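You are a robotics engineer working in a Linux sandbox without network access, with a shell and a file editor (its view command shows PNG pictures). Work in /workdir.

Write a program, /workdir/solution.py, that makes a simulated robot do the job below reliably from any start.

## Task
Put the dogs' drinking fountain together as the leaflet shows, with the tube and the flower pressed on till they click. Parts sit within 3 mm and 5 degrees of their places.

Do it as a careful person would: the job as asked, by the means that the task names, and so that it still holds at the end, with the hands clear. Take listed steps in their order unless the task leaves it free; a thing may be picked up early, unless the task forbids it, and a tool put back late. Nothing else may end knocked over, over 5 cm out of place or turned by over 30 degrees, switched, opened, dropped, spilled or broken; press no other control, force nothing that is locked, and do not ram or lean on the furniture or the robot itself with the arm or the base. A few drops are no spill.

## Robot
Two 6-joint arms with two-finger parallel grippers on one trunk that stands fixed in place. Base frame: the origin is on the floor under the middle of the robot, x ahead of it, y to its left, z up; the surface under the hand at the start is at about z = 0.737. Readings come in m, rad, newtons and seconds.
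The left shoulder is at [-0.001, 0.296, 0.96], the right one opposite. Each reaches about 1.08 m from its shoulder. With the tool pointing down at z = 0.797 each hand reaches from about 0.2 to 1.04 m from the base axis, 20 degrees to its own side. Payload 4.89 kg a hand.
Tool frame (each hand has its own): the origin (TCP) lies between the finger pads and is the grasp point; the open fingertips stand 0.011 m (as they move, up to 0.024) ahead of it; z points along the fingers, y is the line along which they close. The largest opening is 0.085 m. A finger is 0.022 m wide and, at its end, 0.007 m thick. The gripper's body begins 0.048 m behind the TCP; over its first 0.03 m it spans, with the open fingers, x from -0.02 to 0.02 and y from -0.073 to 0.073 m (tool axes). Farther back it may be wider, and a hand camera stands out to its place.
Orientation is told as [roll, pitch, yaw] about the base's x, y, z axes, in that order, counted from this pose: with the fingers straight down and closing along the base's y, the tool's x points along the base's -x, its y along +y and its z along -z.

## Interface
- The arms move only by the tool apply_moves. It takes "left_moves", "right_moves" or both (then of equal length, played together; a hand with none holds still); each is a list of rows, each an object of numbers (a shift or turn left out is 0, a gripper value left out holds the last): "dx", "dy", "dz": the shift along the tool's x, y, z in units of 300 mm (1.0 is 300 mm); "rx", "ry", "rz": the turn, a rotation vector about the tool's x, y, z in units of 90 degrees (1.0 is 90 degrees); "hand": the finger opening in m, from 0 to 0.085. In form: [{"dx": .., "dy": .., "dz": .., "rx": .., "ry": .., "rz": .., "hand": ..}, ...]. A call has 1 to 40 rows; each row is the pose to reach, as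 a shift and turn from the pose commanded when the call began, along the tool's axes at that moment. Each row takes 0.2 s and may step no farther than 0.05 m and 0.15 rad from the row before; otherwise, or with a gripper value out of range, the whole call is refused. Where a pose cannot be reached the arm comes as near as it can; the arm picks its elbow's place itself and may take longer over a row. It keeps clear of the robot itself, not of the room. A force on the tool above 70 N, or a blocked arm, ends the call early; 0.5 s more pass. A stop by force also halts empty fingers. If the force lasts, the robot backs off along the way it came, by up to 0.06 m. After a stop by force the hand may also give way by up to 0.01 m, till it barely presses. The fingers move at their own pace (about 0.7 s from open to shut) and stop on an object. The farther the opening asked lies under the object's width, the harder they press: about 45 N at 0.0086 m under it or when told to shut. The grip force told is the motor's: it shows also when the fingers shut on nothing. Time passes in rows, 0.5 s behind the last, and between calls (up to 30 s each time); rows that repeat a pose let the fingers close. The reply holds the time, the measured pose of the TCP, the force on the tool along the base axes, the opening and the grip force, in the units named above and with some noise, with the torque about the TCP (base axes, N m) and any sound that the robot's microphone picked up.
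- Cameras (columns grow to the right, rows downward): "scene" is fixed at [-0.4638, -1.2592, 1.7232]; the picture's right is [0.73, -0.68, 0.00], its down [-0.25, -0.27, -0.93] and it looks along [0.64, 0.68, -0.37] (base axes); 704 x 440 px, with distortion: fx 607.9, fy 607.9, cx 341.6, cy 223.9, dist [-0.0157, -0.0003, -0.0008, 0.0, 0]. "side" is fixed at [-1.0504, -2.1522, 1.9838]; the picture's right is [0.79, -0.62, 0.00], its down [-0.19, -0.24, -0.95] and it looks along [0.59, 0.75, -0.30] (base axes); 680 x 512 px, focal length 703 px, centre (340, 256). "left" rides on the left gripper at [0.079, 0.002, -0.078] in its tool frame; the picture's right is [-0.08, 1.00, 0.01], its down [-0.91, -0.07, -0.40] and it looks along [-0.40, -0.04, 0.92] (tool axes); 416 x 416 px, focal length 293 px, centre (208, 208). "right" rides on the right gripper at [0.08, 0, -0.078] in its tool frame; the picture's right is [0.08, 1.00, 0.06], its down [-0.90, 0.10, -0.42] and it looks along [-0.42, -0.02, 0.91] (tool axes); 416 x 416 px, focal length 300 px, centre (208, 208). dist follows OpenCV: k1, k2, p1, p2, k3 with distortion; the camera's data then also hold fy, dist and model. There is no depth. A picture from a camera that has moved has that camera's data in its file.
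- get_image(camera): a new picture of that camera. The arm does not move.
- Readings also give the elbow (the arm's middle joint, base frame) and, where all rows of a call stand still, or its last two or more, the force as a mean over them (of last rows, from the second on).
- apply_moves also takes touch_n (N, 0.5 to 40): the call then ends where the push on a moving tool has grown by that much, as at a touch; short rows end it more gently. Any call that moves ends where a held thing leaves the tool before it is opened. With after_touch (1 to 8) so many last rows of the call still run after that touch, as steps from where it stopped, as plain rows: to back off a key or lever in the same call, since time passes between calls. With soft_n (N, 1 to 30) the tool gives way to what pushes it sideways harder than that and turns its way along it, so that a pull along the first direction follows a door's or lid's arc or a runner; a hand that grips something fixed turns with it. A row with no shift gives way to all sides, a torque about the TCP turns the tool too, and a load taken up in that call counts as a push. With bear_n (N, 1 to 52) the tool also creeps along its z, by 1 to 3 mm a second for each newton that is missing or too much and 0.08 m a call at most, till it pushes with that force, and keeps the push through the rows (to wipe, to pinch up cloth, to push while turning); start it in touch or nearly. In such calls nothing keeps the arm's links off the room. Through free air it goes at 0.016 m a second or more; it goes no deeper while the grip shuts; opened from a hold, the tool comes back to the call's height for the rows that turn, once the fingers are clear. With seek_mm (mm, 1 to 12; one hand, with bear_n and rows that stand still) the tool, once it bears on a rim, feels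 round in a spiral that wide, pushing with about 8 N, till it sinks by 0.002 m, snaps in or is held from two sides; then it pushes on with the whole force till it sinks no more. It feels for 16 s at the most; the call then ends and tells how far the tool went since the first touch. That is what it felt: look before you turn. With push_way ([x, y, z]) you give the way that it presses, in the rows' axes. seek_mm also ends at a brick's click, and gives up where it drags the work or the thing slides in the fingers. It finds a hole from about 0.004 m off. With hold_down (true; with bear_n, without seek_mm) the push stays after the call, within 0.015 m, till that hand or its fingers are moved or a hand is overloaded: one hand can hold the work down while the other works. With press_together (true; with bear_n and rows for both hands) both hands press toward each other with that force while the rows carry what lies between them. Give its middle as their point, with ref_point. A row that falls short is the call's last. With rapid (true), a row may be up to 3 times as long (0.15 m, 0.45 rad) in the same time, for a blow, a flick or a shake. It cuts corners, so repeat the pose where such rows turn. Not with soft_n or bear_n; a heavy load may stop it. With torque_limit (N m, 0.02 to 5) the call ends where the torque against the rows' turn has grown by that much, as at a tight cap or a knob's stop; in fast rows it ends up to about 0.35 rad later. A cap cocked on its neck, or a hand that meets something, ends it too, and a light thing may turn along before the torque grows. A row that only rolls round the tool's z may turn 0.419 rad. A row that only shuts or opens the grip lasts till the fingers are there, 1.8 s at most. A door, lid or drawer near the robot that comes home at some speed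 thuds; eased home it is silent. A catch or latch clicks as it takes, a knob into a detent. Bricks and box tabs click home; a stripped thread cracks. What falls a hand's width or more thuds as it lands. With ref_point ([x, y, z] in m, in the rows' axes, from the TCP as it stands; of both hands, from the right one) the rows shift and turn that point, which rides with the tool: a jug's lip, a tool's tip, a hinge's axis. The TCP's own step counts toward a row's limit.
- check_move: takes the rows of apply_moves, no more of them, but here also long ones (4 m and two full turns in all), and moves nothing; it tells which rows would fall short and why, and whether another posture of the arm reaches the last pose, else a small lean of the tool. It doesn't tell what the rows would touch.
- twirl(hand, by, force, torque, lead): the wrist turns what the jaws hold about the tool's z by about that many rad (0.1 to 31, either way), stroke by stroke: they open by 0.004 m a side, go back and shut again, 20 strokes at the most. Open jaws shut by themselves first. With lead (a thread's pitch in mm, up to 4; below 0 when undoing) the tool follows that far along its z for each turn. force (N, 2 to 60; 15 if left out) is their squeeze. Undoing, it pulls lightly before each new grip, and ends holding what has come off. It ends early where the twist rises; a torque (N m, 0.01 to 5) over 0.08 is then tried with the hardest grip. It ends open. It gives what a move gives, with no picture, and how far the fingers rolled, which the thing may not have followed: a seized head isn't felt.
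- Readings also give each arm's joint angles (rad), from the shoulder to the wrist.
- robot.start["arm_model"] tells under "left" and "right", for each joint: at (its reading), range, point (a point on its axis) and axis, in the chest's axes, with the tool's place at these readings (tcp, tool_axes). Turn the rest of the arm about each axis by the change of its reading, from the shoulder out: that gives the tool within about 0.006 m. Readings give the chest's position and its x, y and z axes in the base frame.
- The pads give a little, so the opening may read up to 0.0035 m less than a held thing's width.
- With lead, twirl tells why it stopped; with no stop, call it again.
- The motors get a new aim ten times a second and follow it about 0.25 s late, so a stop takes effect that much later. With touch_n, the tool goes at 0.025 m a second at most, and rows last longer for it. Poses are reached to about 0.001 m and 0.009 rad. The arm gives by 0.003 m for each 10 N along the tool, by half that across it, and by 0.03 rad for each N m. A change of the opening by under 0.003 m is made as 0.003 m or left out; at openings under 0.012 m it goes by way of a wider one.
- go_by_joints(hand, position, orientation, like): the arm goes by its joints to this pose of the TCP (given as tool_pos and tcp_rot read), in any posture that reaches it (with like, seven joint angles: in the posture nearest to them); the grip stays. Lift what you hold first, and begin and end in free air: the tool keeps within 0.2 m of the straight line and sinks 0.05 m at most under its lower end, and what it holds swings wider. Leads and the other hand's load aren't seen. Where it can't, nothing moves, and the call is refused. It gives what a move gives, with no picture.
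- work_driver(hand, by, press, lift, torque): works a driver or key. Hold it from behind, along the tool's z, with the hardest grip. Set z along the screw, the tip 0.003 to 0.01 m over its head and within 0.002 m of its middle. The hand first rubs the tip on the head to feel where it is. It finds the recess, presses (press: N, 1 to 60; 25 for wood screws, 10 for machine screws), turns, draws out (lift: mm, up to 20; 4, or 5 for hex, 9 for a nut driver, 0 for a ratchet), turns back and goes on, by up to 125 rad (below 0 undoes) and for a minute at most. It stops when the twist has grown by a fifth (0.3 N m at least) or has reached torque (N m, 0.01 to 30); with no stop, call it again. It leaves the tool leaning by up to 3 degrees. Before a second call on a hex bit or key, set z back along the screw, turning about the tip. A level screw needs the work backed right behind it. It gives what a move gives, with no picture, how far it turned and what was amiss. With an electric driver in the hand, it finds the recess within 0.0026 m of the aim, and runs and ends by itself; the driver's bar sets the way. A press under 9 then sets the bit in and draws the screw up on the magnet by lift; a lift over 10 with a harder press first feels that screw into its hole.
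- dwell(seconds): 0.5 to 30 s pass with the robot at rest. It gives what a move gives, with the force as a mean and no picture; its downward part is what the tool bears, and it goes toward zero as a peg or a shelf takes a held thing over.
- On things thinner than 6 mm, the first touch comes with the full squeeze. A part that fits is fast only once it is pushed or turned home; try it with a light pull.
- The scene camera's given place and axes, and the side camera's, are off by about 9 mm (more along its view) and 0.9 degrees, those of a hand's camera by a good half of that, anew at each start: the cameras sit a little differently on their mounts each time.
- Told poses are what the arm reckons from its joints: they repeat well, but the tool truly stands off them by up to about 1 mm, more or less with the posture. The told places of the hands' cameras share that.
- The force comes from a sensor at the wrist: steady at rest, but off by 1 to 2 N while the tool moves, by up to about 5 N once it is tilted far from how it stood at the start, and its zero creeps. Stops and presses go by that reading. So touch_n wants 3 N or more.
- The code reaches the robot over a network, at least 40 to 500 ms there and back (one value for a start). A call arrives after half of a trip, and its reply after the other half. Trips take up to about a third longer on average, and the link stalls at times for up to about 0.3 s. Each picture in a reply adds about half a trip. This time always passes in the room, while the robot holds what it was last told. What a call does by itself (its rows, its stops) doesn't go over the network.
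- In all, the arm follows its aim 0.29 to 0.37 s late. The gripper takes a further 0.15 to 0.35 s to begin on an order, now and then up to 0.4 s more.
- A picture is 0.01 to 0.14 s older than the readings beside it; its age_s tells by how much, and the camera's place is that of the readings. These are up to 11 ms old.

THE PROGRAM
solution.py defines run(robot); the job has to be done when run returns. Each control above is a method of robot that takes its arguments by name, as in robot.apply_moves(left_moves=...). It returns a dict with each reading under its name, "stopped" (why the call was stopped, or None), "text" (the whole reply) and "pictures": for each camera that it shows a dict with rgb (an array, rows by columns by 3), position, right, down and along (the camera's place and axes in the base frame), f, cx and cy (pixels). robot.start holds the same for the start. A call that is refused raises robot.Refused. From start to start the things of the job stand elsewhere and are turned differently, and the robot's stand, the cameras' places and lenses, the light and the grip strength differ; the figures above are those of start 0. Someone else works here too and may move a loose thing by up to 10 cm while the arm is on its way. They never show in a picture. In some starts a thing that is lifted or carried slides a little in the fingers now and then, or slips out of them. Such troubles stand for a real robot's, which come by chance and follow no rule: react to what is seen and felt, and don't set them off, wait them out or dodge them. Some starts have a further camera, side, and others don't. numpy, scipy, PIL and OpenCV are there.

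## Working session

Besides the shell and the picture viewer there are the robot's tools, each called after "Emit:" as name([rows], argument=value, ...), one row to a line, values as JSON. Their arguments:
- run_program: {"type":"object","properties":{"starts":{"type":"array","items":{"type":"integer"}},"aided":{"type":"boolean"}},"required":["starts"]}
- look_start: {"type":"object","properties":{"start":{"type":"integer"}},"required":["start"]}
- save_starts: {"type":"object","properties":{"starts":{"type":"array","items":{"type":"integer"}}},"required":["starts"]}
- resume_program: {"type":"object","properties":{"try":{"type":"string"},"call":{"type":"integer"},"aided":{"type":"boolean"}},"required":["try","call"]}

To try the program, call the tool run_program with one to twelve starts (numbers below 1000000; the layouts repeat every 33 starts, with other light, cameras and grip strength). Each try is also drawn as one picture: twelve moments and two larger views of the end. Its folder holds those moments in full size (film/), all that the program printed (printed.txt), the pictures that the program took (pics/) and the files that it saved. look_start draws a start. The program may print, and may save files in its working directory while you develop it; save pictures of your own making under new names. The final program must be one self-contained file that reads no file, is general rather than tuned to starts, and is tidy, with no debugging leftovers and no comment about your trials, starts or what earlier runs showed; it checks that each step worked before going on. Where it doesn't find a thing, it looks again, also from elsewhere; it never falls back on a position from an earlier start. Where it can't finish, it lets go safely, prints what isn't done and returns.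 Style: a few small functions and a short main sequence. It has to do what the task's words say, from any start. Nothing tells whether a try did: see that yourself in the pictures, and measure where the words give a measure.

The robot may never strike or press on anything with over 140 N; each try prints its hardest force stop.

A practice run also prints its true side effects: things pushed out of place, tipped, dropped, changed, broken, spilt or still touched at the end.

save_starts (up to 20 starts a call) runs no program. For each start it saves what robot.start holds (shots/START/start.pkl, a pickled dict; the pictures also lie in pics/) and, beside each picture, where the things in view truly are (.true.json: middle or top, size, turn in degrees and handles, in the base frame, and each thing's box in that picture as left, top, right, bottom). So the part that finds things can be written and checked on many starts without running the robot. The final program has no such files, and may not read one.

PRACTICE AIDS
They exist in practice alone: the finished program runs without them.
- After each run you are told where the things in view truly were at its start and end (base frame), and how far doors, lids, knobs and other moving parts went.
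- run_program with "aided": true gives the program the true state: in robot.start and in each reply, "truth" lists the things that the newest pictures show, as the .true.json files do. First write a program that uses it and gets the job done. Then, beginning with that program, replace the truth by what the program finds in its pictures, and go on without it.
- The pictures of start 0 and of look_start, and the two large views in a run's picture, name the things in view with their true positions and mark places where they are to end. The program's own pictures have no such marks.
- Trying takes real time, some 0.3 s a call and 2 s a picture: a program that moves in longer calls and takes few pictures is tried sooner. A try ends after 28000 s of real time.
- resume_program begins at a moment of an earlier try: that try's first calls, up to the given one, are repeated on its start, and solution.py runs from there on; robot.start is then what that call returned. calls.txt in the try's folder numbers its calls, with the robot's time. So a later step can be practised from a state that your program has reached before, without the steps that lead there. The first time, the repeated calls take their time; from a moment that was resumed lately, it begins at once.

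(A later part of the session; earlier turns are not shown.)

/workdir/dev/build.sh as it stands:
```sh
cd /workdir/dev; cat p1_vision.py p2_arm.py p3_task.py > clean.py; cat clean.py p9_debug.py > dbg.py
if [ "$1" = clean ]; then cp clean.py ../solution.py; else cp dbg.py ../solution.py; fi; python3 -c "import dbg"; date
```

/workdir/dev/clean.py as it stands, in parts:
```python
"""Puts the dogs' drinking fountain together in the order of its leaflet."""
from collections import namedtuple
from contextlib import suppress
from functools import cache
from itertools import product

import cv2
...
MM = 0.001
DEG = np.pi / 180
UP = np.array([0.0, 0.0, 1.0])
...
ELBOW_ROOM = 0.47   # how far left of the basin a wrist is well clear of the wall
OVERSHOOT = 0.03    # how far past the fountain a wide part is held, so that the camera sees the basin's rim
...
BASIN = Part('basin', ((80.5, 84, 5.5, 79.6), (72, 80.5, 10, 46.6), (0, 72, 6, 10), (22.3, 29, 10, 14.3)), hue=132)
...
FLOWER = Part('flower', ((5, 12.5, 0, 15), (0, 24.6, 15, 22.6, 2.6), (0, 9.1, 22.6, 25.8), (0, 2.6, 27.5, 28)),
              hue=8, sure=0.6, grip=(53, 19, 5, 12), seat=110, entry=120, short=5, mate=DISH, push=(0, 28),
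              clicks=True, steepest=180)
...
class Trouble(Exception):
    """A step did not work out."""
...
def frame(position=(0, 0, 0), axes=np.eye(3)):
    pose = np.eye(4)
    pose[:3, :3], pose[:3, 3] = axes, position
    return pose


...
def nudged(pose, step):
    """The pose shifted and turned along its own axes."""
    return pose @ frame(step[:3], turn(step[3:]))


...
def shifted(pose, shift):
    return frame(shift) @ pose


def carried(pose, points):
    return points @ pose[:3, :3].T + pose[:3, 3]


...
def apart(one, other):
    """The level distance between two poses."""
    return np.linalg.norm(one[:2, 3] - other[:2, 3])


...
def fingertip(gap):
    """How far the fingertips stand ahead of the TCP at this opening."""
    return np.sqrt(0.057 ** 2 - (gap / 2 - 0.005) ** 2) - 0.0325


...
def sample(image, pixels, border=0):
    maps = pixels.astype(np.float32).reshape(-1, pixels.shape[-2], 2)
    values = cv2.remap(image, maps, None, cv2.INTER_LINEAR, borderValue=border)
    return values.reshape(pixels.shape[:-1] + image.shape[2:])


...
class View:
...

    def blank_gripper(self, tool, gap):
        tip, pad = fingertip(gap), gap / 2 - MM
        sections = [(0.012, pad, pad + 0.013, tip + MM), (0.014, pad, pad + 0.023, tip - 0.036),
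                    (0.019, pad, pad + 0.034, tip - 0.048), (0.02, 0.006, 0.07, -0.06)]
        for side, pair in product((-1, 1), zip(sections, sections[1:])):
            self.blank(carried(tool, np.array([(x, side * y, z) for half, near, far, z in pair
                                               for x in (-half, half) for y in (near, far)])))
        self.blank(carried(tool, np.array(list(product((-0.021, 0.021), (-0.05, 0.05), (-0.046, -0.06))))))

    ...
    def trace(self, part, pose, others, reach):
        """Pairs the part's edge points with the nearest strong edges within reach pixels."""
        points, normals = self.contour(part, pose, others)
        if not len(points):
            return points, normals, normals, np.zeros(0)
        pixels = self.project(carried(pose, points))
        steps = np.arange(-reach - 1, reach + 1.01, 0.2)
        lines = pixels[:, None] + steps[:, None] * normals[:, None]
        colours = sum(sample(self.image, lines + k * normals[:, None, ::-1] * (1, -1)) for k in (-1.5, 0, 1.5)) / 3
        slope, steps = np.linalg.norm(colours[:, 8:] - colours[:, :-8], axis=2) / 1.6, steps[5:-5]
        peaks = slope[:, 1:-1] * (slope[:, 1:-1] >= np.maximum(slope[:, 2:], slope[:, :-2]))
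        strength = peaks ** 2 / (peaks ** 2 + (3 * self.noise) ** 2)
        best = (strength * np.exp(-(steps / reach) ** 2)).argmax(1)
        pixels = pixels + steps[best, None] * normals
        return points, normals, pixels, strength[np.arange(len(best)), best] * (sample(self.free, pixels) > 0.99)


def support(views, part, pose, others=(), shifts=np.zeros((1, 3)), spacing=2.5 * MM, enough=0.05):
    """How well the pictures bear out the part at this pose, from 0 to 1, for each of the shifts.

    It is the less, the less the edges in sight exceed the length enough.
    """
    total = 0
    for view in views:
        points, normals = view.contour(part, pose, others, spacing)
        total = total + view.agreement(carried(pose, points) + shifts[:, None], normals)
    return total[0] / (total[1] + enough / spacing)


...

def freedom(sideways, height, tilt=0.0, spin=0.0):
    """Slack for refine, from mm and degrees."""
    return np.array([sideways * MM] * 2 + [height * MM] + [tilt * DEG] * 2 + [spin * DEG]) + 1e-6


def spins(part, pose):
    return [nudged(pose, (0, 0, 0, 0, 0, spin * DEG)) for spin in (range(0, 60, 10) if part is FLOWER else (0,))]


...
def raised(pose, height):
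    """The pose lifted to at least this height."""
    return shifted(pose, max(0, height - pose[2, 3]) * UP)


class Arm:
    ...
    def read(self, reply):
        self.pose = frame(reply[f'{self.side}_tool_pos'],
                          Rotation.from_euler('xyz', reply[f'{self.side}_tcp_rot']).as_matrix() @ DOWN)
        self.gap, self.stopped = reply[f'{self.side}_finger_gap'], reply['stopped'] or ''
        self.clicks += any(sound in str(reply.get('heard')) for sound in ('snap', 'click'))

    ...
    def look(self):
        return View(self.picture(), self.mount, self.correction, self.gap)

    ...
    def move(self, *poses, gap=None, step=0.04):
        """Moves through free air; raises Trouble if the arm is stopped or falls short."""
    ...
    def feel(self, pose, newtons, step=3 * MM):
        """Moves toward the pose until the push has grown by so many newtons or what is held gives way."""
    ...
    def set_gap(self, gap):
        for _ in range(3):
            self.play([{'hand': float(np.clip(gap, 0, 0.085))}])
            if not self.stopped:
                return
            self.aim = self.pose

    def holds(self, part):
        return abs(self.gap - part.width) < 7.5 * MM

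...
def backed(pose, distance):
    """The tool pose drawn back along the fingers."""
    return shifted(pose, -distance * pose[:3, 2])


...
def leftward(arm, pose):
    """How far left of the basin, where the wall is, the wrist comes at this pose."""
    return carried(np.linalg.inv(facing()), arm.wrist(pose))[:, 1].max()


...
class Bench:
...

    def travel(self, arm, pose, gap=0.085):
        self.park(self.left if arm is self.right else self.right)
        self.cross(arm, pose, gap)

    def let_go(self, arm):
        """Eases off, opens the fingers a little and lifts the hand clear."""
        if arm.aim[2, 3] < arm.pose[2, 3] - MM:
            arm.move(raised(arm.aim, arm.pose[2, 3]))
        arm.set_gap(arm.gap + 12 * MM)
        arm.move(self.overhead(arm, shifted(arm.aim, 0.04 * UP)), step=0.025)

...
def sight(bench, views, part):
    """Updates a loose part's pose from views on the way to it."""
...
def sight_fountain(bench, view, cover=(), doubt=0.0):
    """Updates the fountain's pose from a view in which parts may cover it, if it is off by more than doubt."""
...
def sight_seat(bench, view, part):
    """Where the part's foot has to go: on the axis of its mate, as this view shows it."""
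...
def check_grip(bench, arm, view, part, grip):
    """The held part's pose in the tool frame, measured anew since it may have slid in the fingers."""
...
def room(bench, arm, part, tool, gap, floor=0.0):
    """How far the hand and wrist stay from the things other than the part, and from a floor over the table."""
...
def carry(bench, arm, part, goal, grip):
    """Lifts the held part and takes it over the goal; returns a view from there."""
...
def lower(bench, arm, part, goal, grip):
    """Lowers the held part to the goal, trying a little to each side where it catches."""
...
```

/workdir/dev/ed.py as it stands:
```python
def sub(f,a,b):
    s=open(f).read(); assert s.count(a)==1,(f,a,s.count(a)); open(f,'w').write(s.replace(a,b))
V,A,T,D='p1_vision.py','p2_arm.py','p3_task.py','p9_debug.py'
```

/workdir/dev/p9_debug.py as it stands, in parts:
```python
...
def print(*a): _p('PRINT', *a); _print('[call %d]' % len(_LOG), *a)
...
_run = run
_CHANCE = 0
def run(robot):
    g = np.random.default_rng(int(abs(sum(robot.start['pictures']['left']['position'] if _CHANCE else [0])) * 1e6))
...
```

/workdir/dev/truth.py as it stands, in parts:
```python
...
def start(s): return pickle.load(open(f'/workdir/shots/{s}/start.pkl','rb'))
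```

View /workdir/dev/m.png

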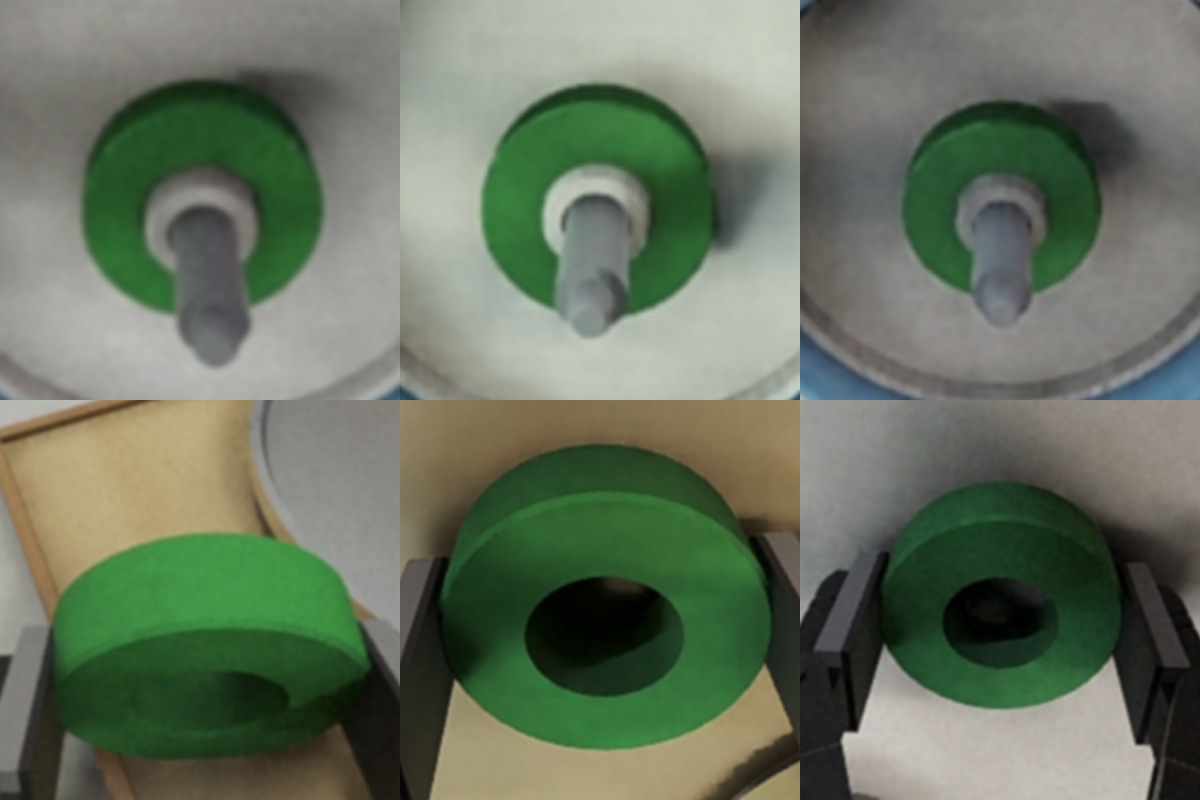

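View /workdir/runs/022_start46/film.png

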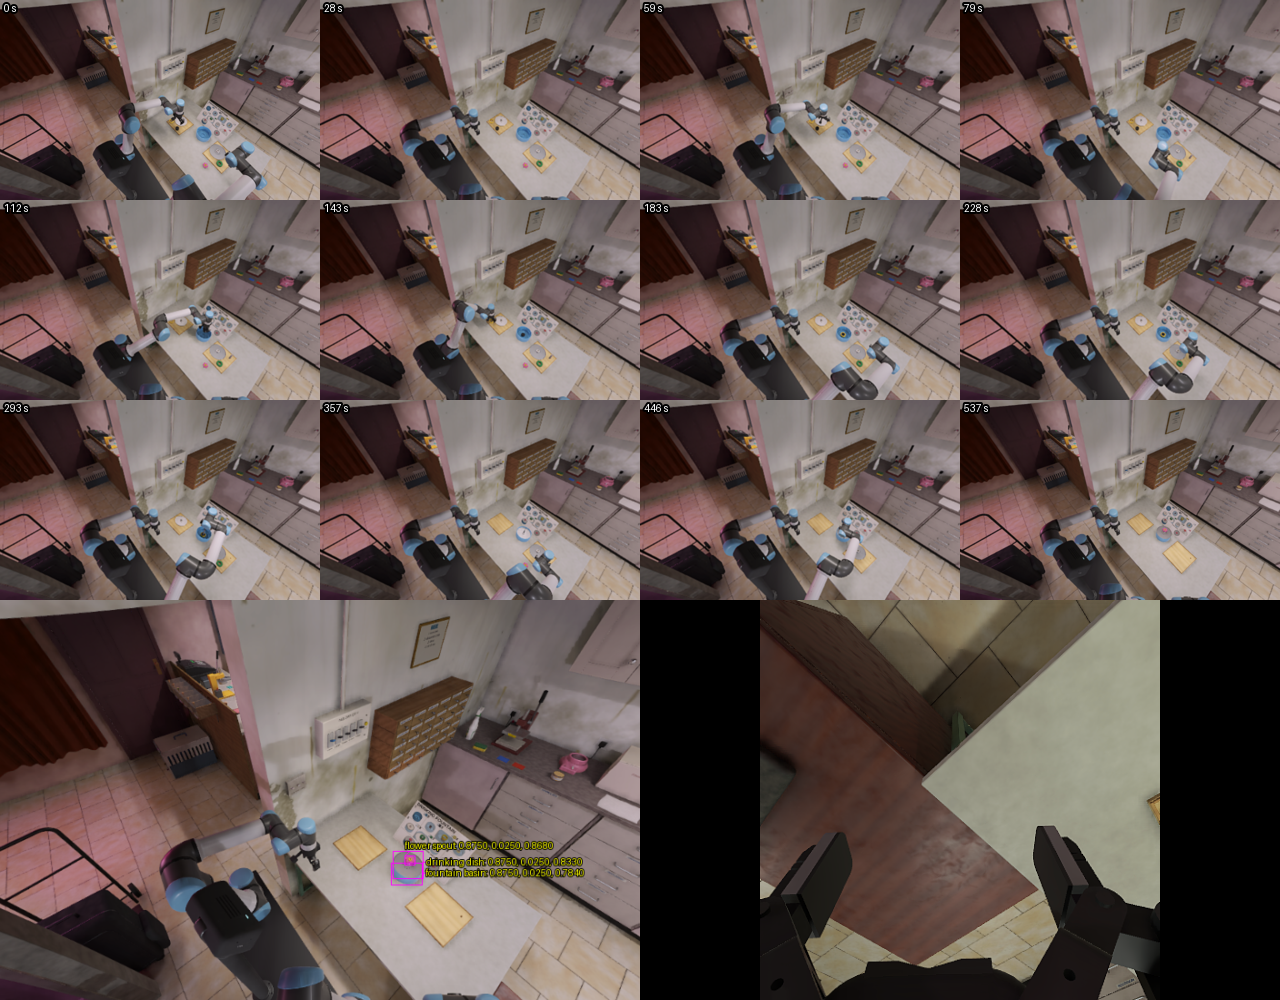

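```bash
cd /workdir/dev; python3 -m pyflakes clean.py 2>&1 | head; awk 'length>120{print FILENAME": "FNR}' p[123]*.py; python3 - <<'E'
import ast,re,collections
src=open('clean.py').read(); t=ast.parse(src)
words=collections.Counter(n.id if isinstance(n,ast.Name) else n.attr for n in ast.walk(t) if isinstance(n,(ast.Name,ast.Attribute)) and isinstance(n.ctx,ast.Load))
for n in ast.walk(t):
    if isinstance(n,ast.FunctionDef):
        if not words[n.name] and n.name not in('run','__init__'): print('unused fn',n.name)
        used={x.id for x in ast.walk(n) if isinstance(x,ast.Name) and isinstance(x.ctx,ast.Load)}
        for a in n.args.args:
            if a.arg not in used: print('unused arg',n.name,a.arg)
        for x in ast.walk(n):
            if isinstance(x,ast.Name) and isinstance(x.ctx,ast.Store):
                if x.id not in used and x.id!='_': print('unused var',n.name,x.id)
        tops={f.name for f in t.body if isinstance(f,ast.FunctionDef)}
        sh={x.id for x in ast.walk(n) if isinstance(x,ast.Name) and isinstance(x.ctx,ast.Store)}|{a.arg for a in n.args.args}
        if sh&tops: print('shadow',n.name,sh&tops)
        if n.end_lineno-n.lineno>24: print('long',n.name,n.end_lineno-n.lineno)
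        if not ast.get_docstring(n): print('nodoc',n.name,end='; ')
    if isinstance(n,ast.Attribute) and isinstance(n.ctx,ast.Store) and not words[n.attr]: print('unused attr',n.attr)
E
sed -n '/^def pick/,$p' p3_task.py
```

```text
python3.13: No module named pyflakes
nodoc frame; nodoc turn; nodoc shifted; nodoc carried; nodoc unit; nodoc tilt; nodoc circle; nodoc sample; nodoc camera_pose; nodoc grid; shadow freedom {'tilt'}
nodoc spins; nodoc cheapest; long pick 29
long insert 32
nodoc run; nodoc __init__; nodoc __init__; nodoc blank_gripper; nodoc blank; nodoc project; shadow trace {'best'}
nodoc __init__; nodoc read; nodoc picture; nodoc look; nodoc play; nodoc set_gap; nodoc holds; nodoc reaches; nodoc __init__; unused arg others self
nodoc others; nodoc travel; nodoc view; nodoc space; nodoc tool; nodoc depth; nodoc tool; nodoc done; nodoc misfit; nodoc misfit; def pick(bench, part, route):
    """Grips the part, watching it on the way down, and returns its pose in the tool frame."""
    def tool(distance=0.0):
        spun = [nudged(part.pose, (0, 0, 0, 0, 0, spin * DEG)) for spin in range(0, 360, 60 if part is FLOWER else 1)]
        part.pose = max(spun, key=lambda pose: pose[:3, 0] @ route.start[:3, 0])
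        return backed(part.pose @ route.grasp, distance)

    def depth(tool):
        return fingertip(part.width) - carried(np.linalg.inv(tool) @ part.pose, part.grip_height * UP)[2]

    arm, views = route.arm, []
    bench.tried.append((arm, part, tool()))
    bench.travel(arm, tool(0.1), route.gap)
    for distance in (part.height - part.grip_height + 0.035, 0.012, min(0, depth(tool()) - 3 * MM)):
        views.append(arm.look())
        sight(bench, views[-1:], part)
        sight(bench, views, part)
        arm.feel(tool(distance), 5, 4 * MM)
    if arm.stopped:
        arm.move(backed(arm.aim, MM))
    if depth(arm.pose) > -5 * MM:
        arm.set_gap(part.width - part.squeeze)
    if not arm.holds(part):
        part.misses += 1
        raise Trouble(f'the fingers missed the {part.name}')
    part.misses = 0
    view, flat, loose = arm.look(), squashed(arm, part), tilt(part.pose) > DEG
    slack = freedom(2, 0.1 + 2 * loose, 3 * loose, 10 * (part is FLOWER))
    pose, _ = match([view], part, [part.pose @ flat], grid(0.002, 0.001), slack, bench.others(part))
    return np.linalg.inv(view.tool) @ pose @ np.linalg.inv(flat)


def carry(bench, arm, part, goal, grip):
    """Lifts the held part and takes it over the goal; returns a view from there."""
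    try:
        for pose, step in ((arm.aim @ grip, 0.02), (goal, 0.03)):
            tool = raised(pose, carry_height(bench, part, pose)) @ np.linalg.inv(grip)
            arm.unwind(tool)
            arm.move(tool, step=step)
    finally:
        part.pose = arm.pose @ grip
    return arm.look()


def set_down(bench, arm, part, goal, grip):
    """Carries the held part to the goal on the table and lets go."""
    view = carry(bench, arm, part, goal, grip)
    with suppress(Trouble):  # however it hangs now, it is best let go near the table
        grip = check_grip(bench, arm, view, part, grip)
    tool, part.pose = goal @ np.linalg.inv(grip), goal
    arm.move(shifted(tool, 0.04 * UP), step=0.02)
    arm.feel(shifted(tool, -3 * MM * UP), 4)
    bench.let_go(arm)


def lower(bench, arm, part, goal, grip):
    """Lowers the held part to the goal, trying a little to each side where it catches."""
    angles = np.arange(6) * 2.4
    for i, aside in enumerate(np.vstack([np.zeros((2, 3)), circle(1.2 * MM, 0, angles), circle(2.2 * MM, 0, angles)])):
        home = shifted(goal, aside) @ np.linalg.inv(grip)
        if aside.any():
            arm.move(raised(home, arm.pose[2, 3] + 1.5 * MM))
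        arm.feel(shifted(home, -3 * MM * UP), 6 if i else 4, 2.5 * MM)
        if (arm.pose @ grip)[2, 3] > goal[2, 3] + part.short and i % 4 == 1:
            grip = check_grip(bench, arm, arm.look(), part, grip)
        if (arm.pose @ grip)[2, 3] < goal[2, 3] + part.short:
            return
    raise Trouble(f'the {part.name} does not go down')


def insert(bench, arm, part, goal, grip):
    """Carries the held part over the fountain, lines it up, lowers it home and lets go."""
    def tool(height):
        pose = raised(goal, bench.table + height) @ np.linalg.inv(grip)
        if room(bench, arm, part, goal @ np.linalg.inv(grip), arm.gap) <= 0:
            raise Trouble(f'the {part.name} sits askew in the fingers')
        return pose

    view = carry(bench, arm, part, shifted(goal, OVERSHOOT * part.wide * goal[:3, 0]), grip)
    grip = check_grip(bench, arm, view, part, grip)
    if part.wide:
        with suppress(Trouble):  # the part may hide the basin altogether
            sight_fountain(bench, view, [part], doubt=6 * MM)
    if not part.wide or apart(goal, BASIN.pose) > 4 * MM:
        goal = frame(sight_seat(bench, view, part), goal[:3, :3])
    if part.entry < 0.08:
        arm.move(tool(0.11))
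        arm.feel(tool(part.entry + 0.02), 5, 5 * MM)
        view = arm.look()
        grip = check_grip(bench, arm, view, part, grip)
        goal = frame(sight_seat(bench, view, part), goal[:3, :3])
        if apart(goal, part.pose) > 0.02:
            raise Trouble('the basin has moved')
    arm.move(tool(part.entry + 0.008))
    clicks = arm.clicks
    lower(bench, arm, part, goal, grip)
    if part.clicks:
        arm.feel(shifted(arm.aim, -0.017 * UP), 28, MM)
    elif part is not FOAM:  # centre it in its play, so that the offsets do not add up from part to part
        arm.move(shifted(arm.aim, (BASIN.pose - arm.pose @ grip)[:3, 3].clip(-2 * MM, 2 * MM) * (1, 1, 0)))
    part.pose = goal
    bench.let_go(arm)
    part.clicked = arm.clicks > clicks


def bring(bench, part):
    """Moves the part one leg of its way; tells whether that led to its seat."""
    route, to_seat = choose_route(bench, part)
    arm, goal = route.arm, route.goal
    if to_seat and part.wide:  # in the hand it would hide its seat
        bench.travel(arm, raised(goal, bench.table + 0.14) @ route.grasp)
        goal = frame(sight_seat(bench, arm.look(), part), goal[:3, :3])
    grip = pick(bench, part, route)
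    origin = arm.pose @ grip
    try:
        (insert if to_seat else set_down)(bench, arm, part, goal, grip)
    except Trouble as trouble:
        if not arm.holds(part):
            raise
        print(f'Trouble: {trouble}; putting the {part.name} back')
        set_down(bench, arm, part, origin, grip)
        raise Trouble(f'the {part.name} has to be taken anew') from None
    part.astray = part is FLOWER or tilt(goal) > 10 * DEG  # it may tip over
    return to_seat


def push_home(bench, part):
    """Presses on the part from above with the fingertips: lightly, or till it clicks."""
    top = BASIN.pose[:3, 3] + (part.seat + part.push_height) * UP
    for lean, arm in product(np.arange(0, 41, 5) * DEG, bench.nearest(BASIN.pose)):
        axes = leaning(arm.bearing(top), lean)
        tool = frame(top - axes @ (min(lean / 10, 0.01), 0, fingertip(part.push_gap)), axes)
        if arm.reaches(shifted(tool, 0.04 * UP)):
            break
    bench.travel(arm, shifted(tool, 0.04 * UP), part.push_gap)
    tool = shifted(tool, (sight_seat(bench, arm.look(), part) - top) * (1, 1, 0))
    arm.move(shifted(tool, 0.035 * UP))
    clicks = arm.clicks
    arm.feel(shifted(tool, -0.01 * UP), 10)
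    for step in (MM, 3 * MM):
        if part.clicks and not part.clicked and arm.clicks == clicks:
            arm.feel(shifted(tool, -0.035 * UP), 40, step)
    arm.move(bench.overhead(arm, shifted(arm.aim, 0.04 * UP)))
    part.clicked |= arm.clicks > clicks


def fit(bench, part):
    """One go at bringing the part home; tells whether it is there."""
    def done():
        return seated(bench, part) and (part.clicked or not part.clicks)

    if part.astray or part.pose is None:
        sight_fountain(bench, bench.views(BASIN.pose[:3, 3], 0.42, (0,))[0])
        relocate(bench, part)
    part.astray = True
    if not near_seat(part, 4 * MM, 5 * DEG) and not bring(bench, part):
        return False
    if done():
        return True
    if near_seat(part, part.short + 6 * MM, 12 * DEG):
        push_home(bench, part)
        if done():
            return True
    part.astray = True
    raise Trouble(f'the {part.name} did not go home')


def persist(bench, step, *details):
    """Repeats a step until it has worked, freeing the hands after each trouble."""
    for _ in range(10):
        try:
            if step(bench, *details):
                return
        except Trouble as trouble:
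            print('Trouble:', trouble)
            for arm in bench.arms:
                if 'blocked' in arm.stopped and BASIN.pose is not None and leftward(arm, arm.pose) > ELBOW_ROOM:
                    bench.wall = leftward(arm, arm.pose) - 0.03
                if arm.pose[2, 3] < bench.table + 0.18:
                    bench.let_go(arm)
    raise Trouble('a step failed again and again')


def run(robot):
    bench = Bench(robot)
    try:
        persist(bench, calibrate)
        persist(bench, survey)
        for part in LEAFLET:
            persist(bench, fit, part)
            bench.fitted.append(part)
        for arm in bench.arms:
            bench.park(arm)
    except Trouble as trouble:
        print('Stopped:', trouble)
    missing = [part.name for part in LEAFLET if part not in bench.fitted]
    print('Not fitted: ' + ', '.join(missing) if missing else 'The fountain is complete.')
```

```bash
cd /workdir/dev && cp clean.py good022.py && python3 - <<'E'
from ed import *
sub(V,'''def freedom(sideways, height, tilt=0.0, spin=0.0):''','''def freedom(sideways, height, lean=0.0, spin=0.0):''')
sub(V,'''[tilt * DEG] * 2''','''[lean * DEG] * 2''')
sub(V,'''        best = (strength * np.exp(-(steps / reach) ** 2)).argmax(1)
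        pixels = pixels + steps[best, None] * normals
        return points, normals, pixels, strength[np.arange(len(best)), best] * (sample(self.free, pixels) > 0.99)
''','''        peak = (strength * np.exp(-(steps / reach) ** 2)).argmax(1)
        pixels = pixels + steps[peak, None] * normals
        return points, normals, pixels, strength[np.arange(len(peak)), peak] * (sample(self.free, pixels) > 0.99)
''')
sub(V,'''    It is the less, the less the edges in sight exceed the length enough.
''','''    It is halved where only the length enough of its edges is in sight.
''')
sub(V,'''def carried(pose, points):
''','''def carried(pose, points):
    """Points given in the pose's frame, taken to the outer frame."""
''')
sub(V,'''def spins(part, pose):
''','''def spins(part, pose):
    """The turns of the pose about its axis that look different."""
''')
sub(V,'''    def blank_gripper(self, tool, gap):
''','''    def blank_gripper(self, tool, gap):
        """Marks the pixels that fingers and palm cover."""
''')
s=open(T).read(); a=s.index("def pick("); b=s.index("    view, flat, loose")
sub(T,s[a:b],'''def grip_depth(part, tool):
    """How far the closed fingertips are past the part's place to hold, at this tool pose."""
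    return fingertip(part.width) - carried(np.linalg.inv(tool) @ part.pose, part.grip_height * UP)[2]


def close_in(bench, part, route):
    """Brings the open fingers around the part, watching it on the way; tells whether they got far enough."""
    def tool(distance=0.0):
        spun = [nudged(part.pose, (0, 0, 0, 0, 0, spin * DEG)) for spin in range(0, 360, 60 if part is FLOWER else 1)]
        part.pose = max(spun, key=lambda pose: pose[:3, 0] @ route.start[:3, 0])
        return backed(part.pose @ route.grasp, distance)

    arm, views = route.arm, []
    bench.tried.append((arm, part, tool()))
    bench.travel(arm, tool(0.1), route.gap)
    for distance in (part.height - part.grip_height + 0.035, 0.012, min(0, grip_depth(part, tool()) - 3 * MM)):
        views.append(arm.look())
        sight(bench, views[-1:], part)
        sight(bench, views, part)
        arm.feel(tool(distance), 5, 4 * MM)
    if arm.stopped:
        arm.move(backed(arm.aim, MM))
    return grip_depth(part, arm.pose) > -5 * MM


def pick(bench, part, route):
    """Grips the part and returns its pose in the tool frame."""
    arm, around = route.arm, close_in(bench, part, route)
    if around:
        arm.set_gap(part.width - part.squeeze)
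    if not (around and arm.holds(part)):
        part.misses += 1
        raise Trouble(f'the fingers missed the {part.name}')
    part.misses = 0
''')
s=open(T).read(); a=s.index("def insert("); b=s.index("    clicks = arm.clicks\n    lower(")
sub(T,s[a:b],'''def hover(bench, arm, part, goal, grip, height):
    """The tool pose that has the held part over the goal, at this height over the table."""
    if room(bench, arm, part, goal @ np.linalg.inv(grip), arm.gap) <= 0:
        raise Trouble(f'the {part.name} sits askew in the fingers')
    return raised(goal, bench.table + height) @ np.linalg.inv(grip)


def line_up(bench, arm, part, goal, grip):
    """Brings the held part to just over the fountain; returns the goal and the grip as seen from there."""
    view = carry(bench, arm, part, shifted(goal, OVERSHOOT * part.wide * goal[:3, 0]), grip)
    grip = check_grip(bench, arm, view, part, grip)
    if part.wide:
        with suppress(Trouble):  # the part may hide the basin altogether
            sight_fountain(bench, view, [part], doubt=6 * MM)
    if not part.wide or apart(goal, BASIN.pose) > 4 * MM:
        goal = frame(sight_seat(bench, view, part), goal[:3, :3])
    if part.entry < BASIN.height:
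        arm.move(hover(bench, arm, part, goal, grip, 0.11))
        arm.feel(hover(bench, arm, part, goal, grip, part.entry + 0.02), 5, 5 * MM)
        view = arm.look()
        grip = check_grip(bench, arm, view, part, grip)
        goal = frame(sight_seat(bench, view, part), goal[:3, :3])
        if apart(goal, part.pose) > 0.02:
            raise Trouble('the basin has moved')
    arm.move(hover(bench, arm, part, goal, grip, part.entry + 0.008))
    return goal, grip


def insert(bench, arm, part, goal, grip):
    """Lines the held part up, lowers it home, presses it on if it clicks, and lets go."""
    goal, grip = line_up(bench, arm, part, goal, grip)
''')
sub(T,'''def persist(bench, step, *details):''','''def free_hands(bench):
    """Lets go and lifts the hands after a trouble, and keeps off the wall where it has blocked an arm."""
    for arm in bench.arms:
        if 'blocked' in arm.stopped and BASIN.pose is not None and leftward(arm, arm.pose) > ELBOW_ROOM:
            bench.wall = leftward(arm, arm.pose) - 0.03
        if arm.pose[2, 3] < bench.table + 0.18:
            with suppress(Trouble):
                bench.let_go(arm)


def persist(bench, step, *details):''')
sub(T,'''            for arm in bench.arms:
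                if 'blocked' in arm.stopped and BASIN.pose is not None and leftward(arm, arm.pose) > ELBOW_ROOM:
                    bench.wall = leftward(arm, arm.pose) - 0.03
                if arm.pose[2, 3] < bench.table + 0.18:
                    bench.let_go(arm)
''','''            free_hands(bench)
''')
sub(T,'''    def travel(self, arm, pose, gap=0.085):
''','''    def travel(self, arm, pose, gap=0.085):
        """Like cross, with the other hand parked first."""
''')
sub(V,'''"""Puts the dogs' drinking fountain together in the order of its leaflet."""''','''"""Puts the dogs' drinking fountain together in the order of its leaflet.

The hand cameras find each part by fitting its shape to the edges in their pictures. A part is gripped, measured
in the fingers, lowered onto the fountain by feel and looked at once more; the tube and the flower must also be
heard to click. A part that was moved or has slipped is searched for and taken anew.
"""''')
sub(D,"_CHANCE = 0\n","_CHANCE = 0.25\n")
E
sh build.sh; awk 'length>120{print FILENAME": "FNR}' p[123]*.py; wc -l clean.py; grep -n "#" clean.py | grep -v -- "-----"
```

```text
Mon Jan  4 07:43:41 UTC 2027
1153 clean.py
20:TABLE = 0.737       # rough height of the table top; the cameras measure it
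21:BOARD = 8 * MM      # thickness of the boards that parts may stand on
22:ELBOW_ROOM = 0.47   # how far left of the basin a wrist is well clear of the wall
23:OVERSHOOT = 0.03    # how far past the fountain a wide part is held, so that the camera sees the basin's rim
417:        score = min(score, 0.2 + 2 * (score - slid))  # a mere straight edge would fit as well all along
506:            if 'left the tool' in self.stopped and self.gap > before - 3 * MM:  # a soft thing may only have shifted
851:# The arm takes the part at the pose start, with the fingers opened to gap and the tool at grasp in the part's frame.
853:# How far the fingertips go past the place to hold, and how much wider than it they open, in mm; the best first.
865:        return 0.0  # the leaflet and the wall are there
991:    with suppress(Trouble):  # however it hangs now, it is best let go near the table
1026:        with suppress(Trouble):  # the part may hide the basin altogether
1049:    elif part is not FOAM:  # centre it in its play, so that the offsets do not add up from part to part
1060:    if to_seat and part.wide:  # in the hand it would hide its seat
1073:    part.astray = part is FLOWER or tilt(goal) > 10 * DEG  # it may tip over
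```

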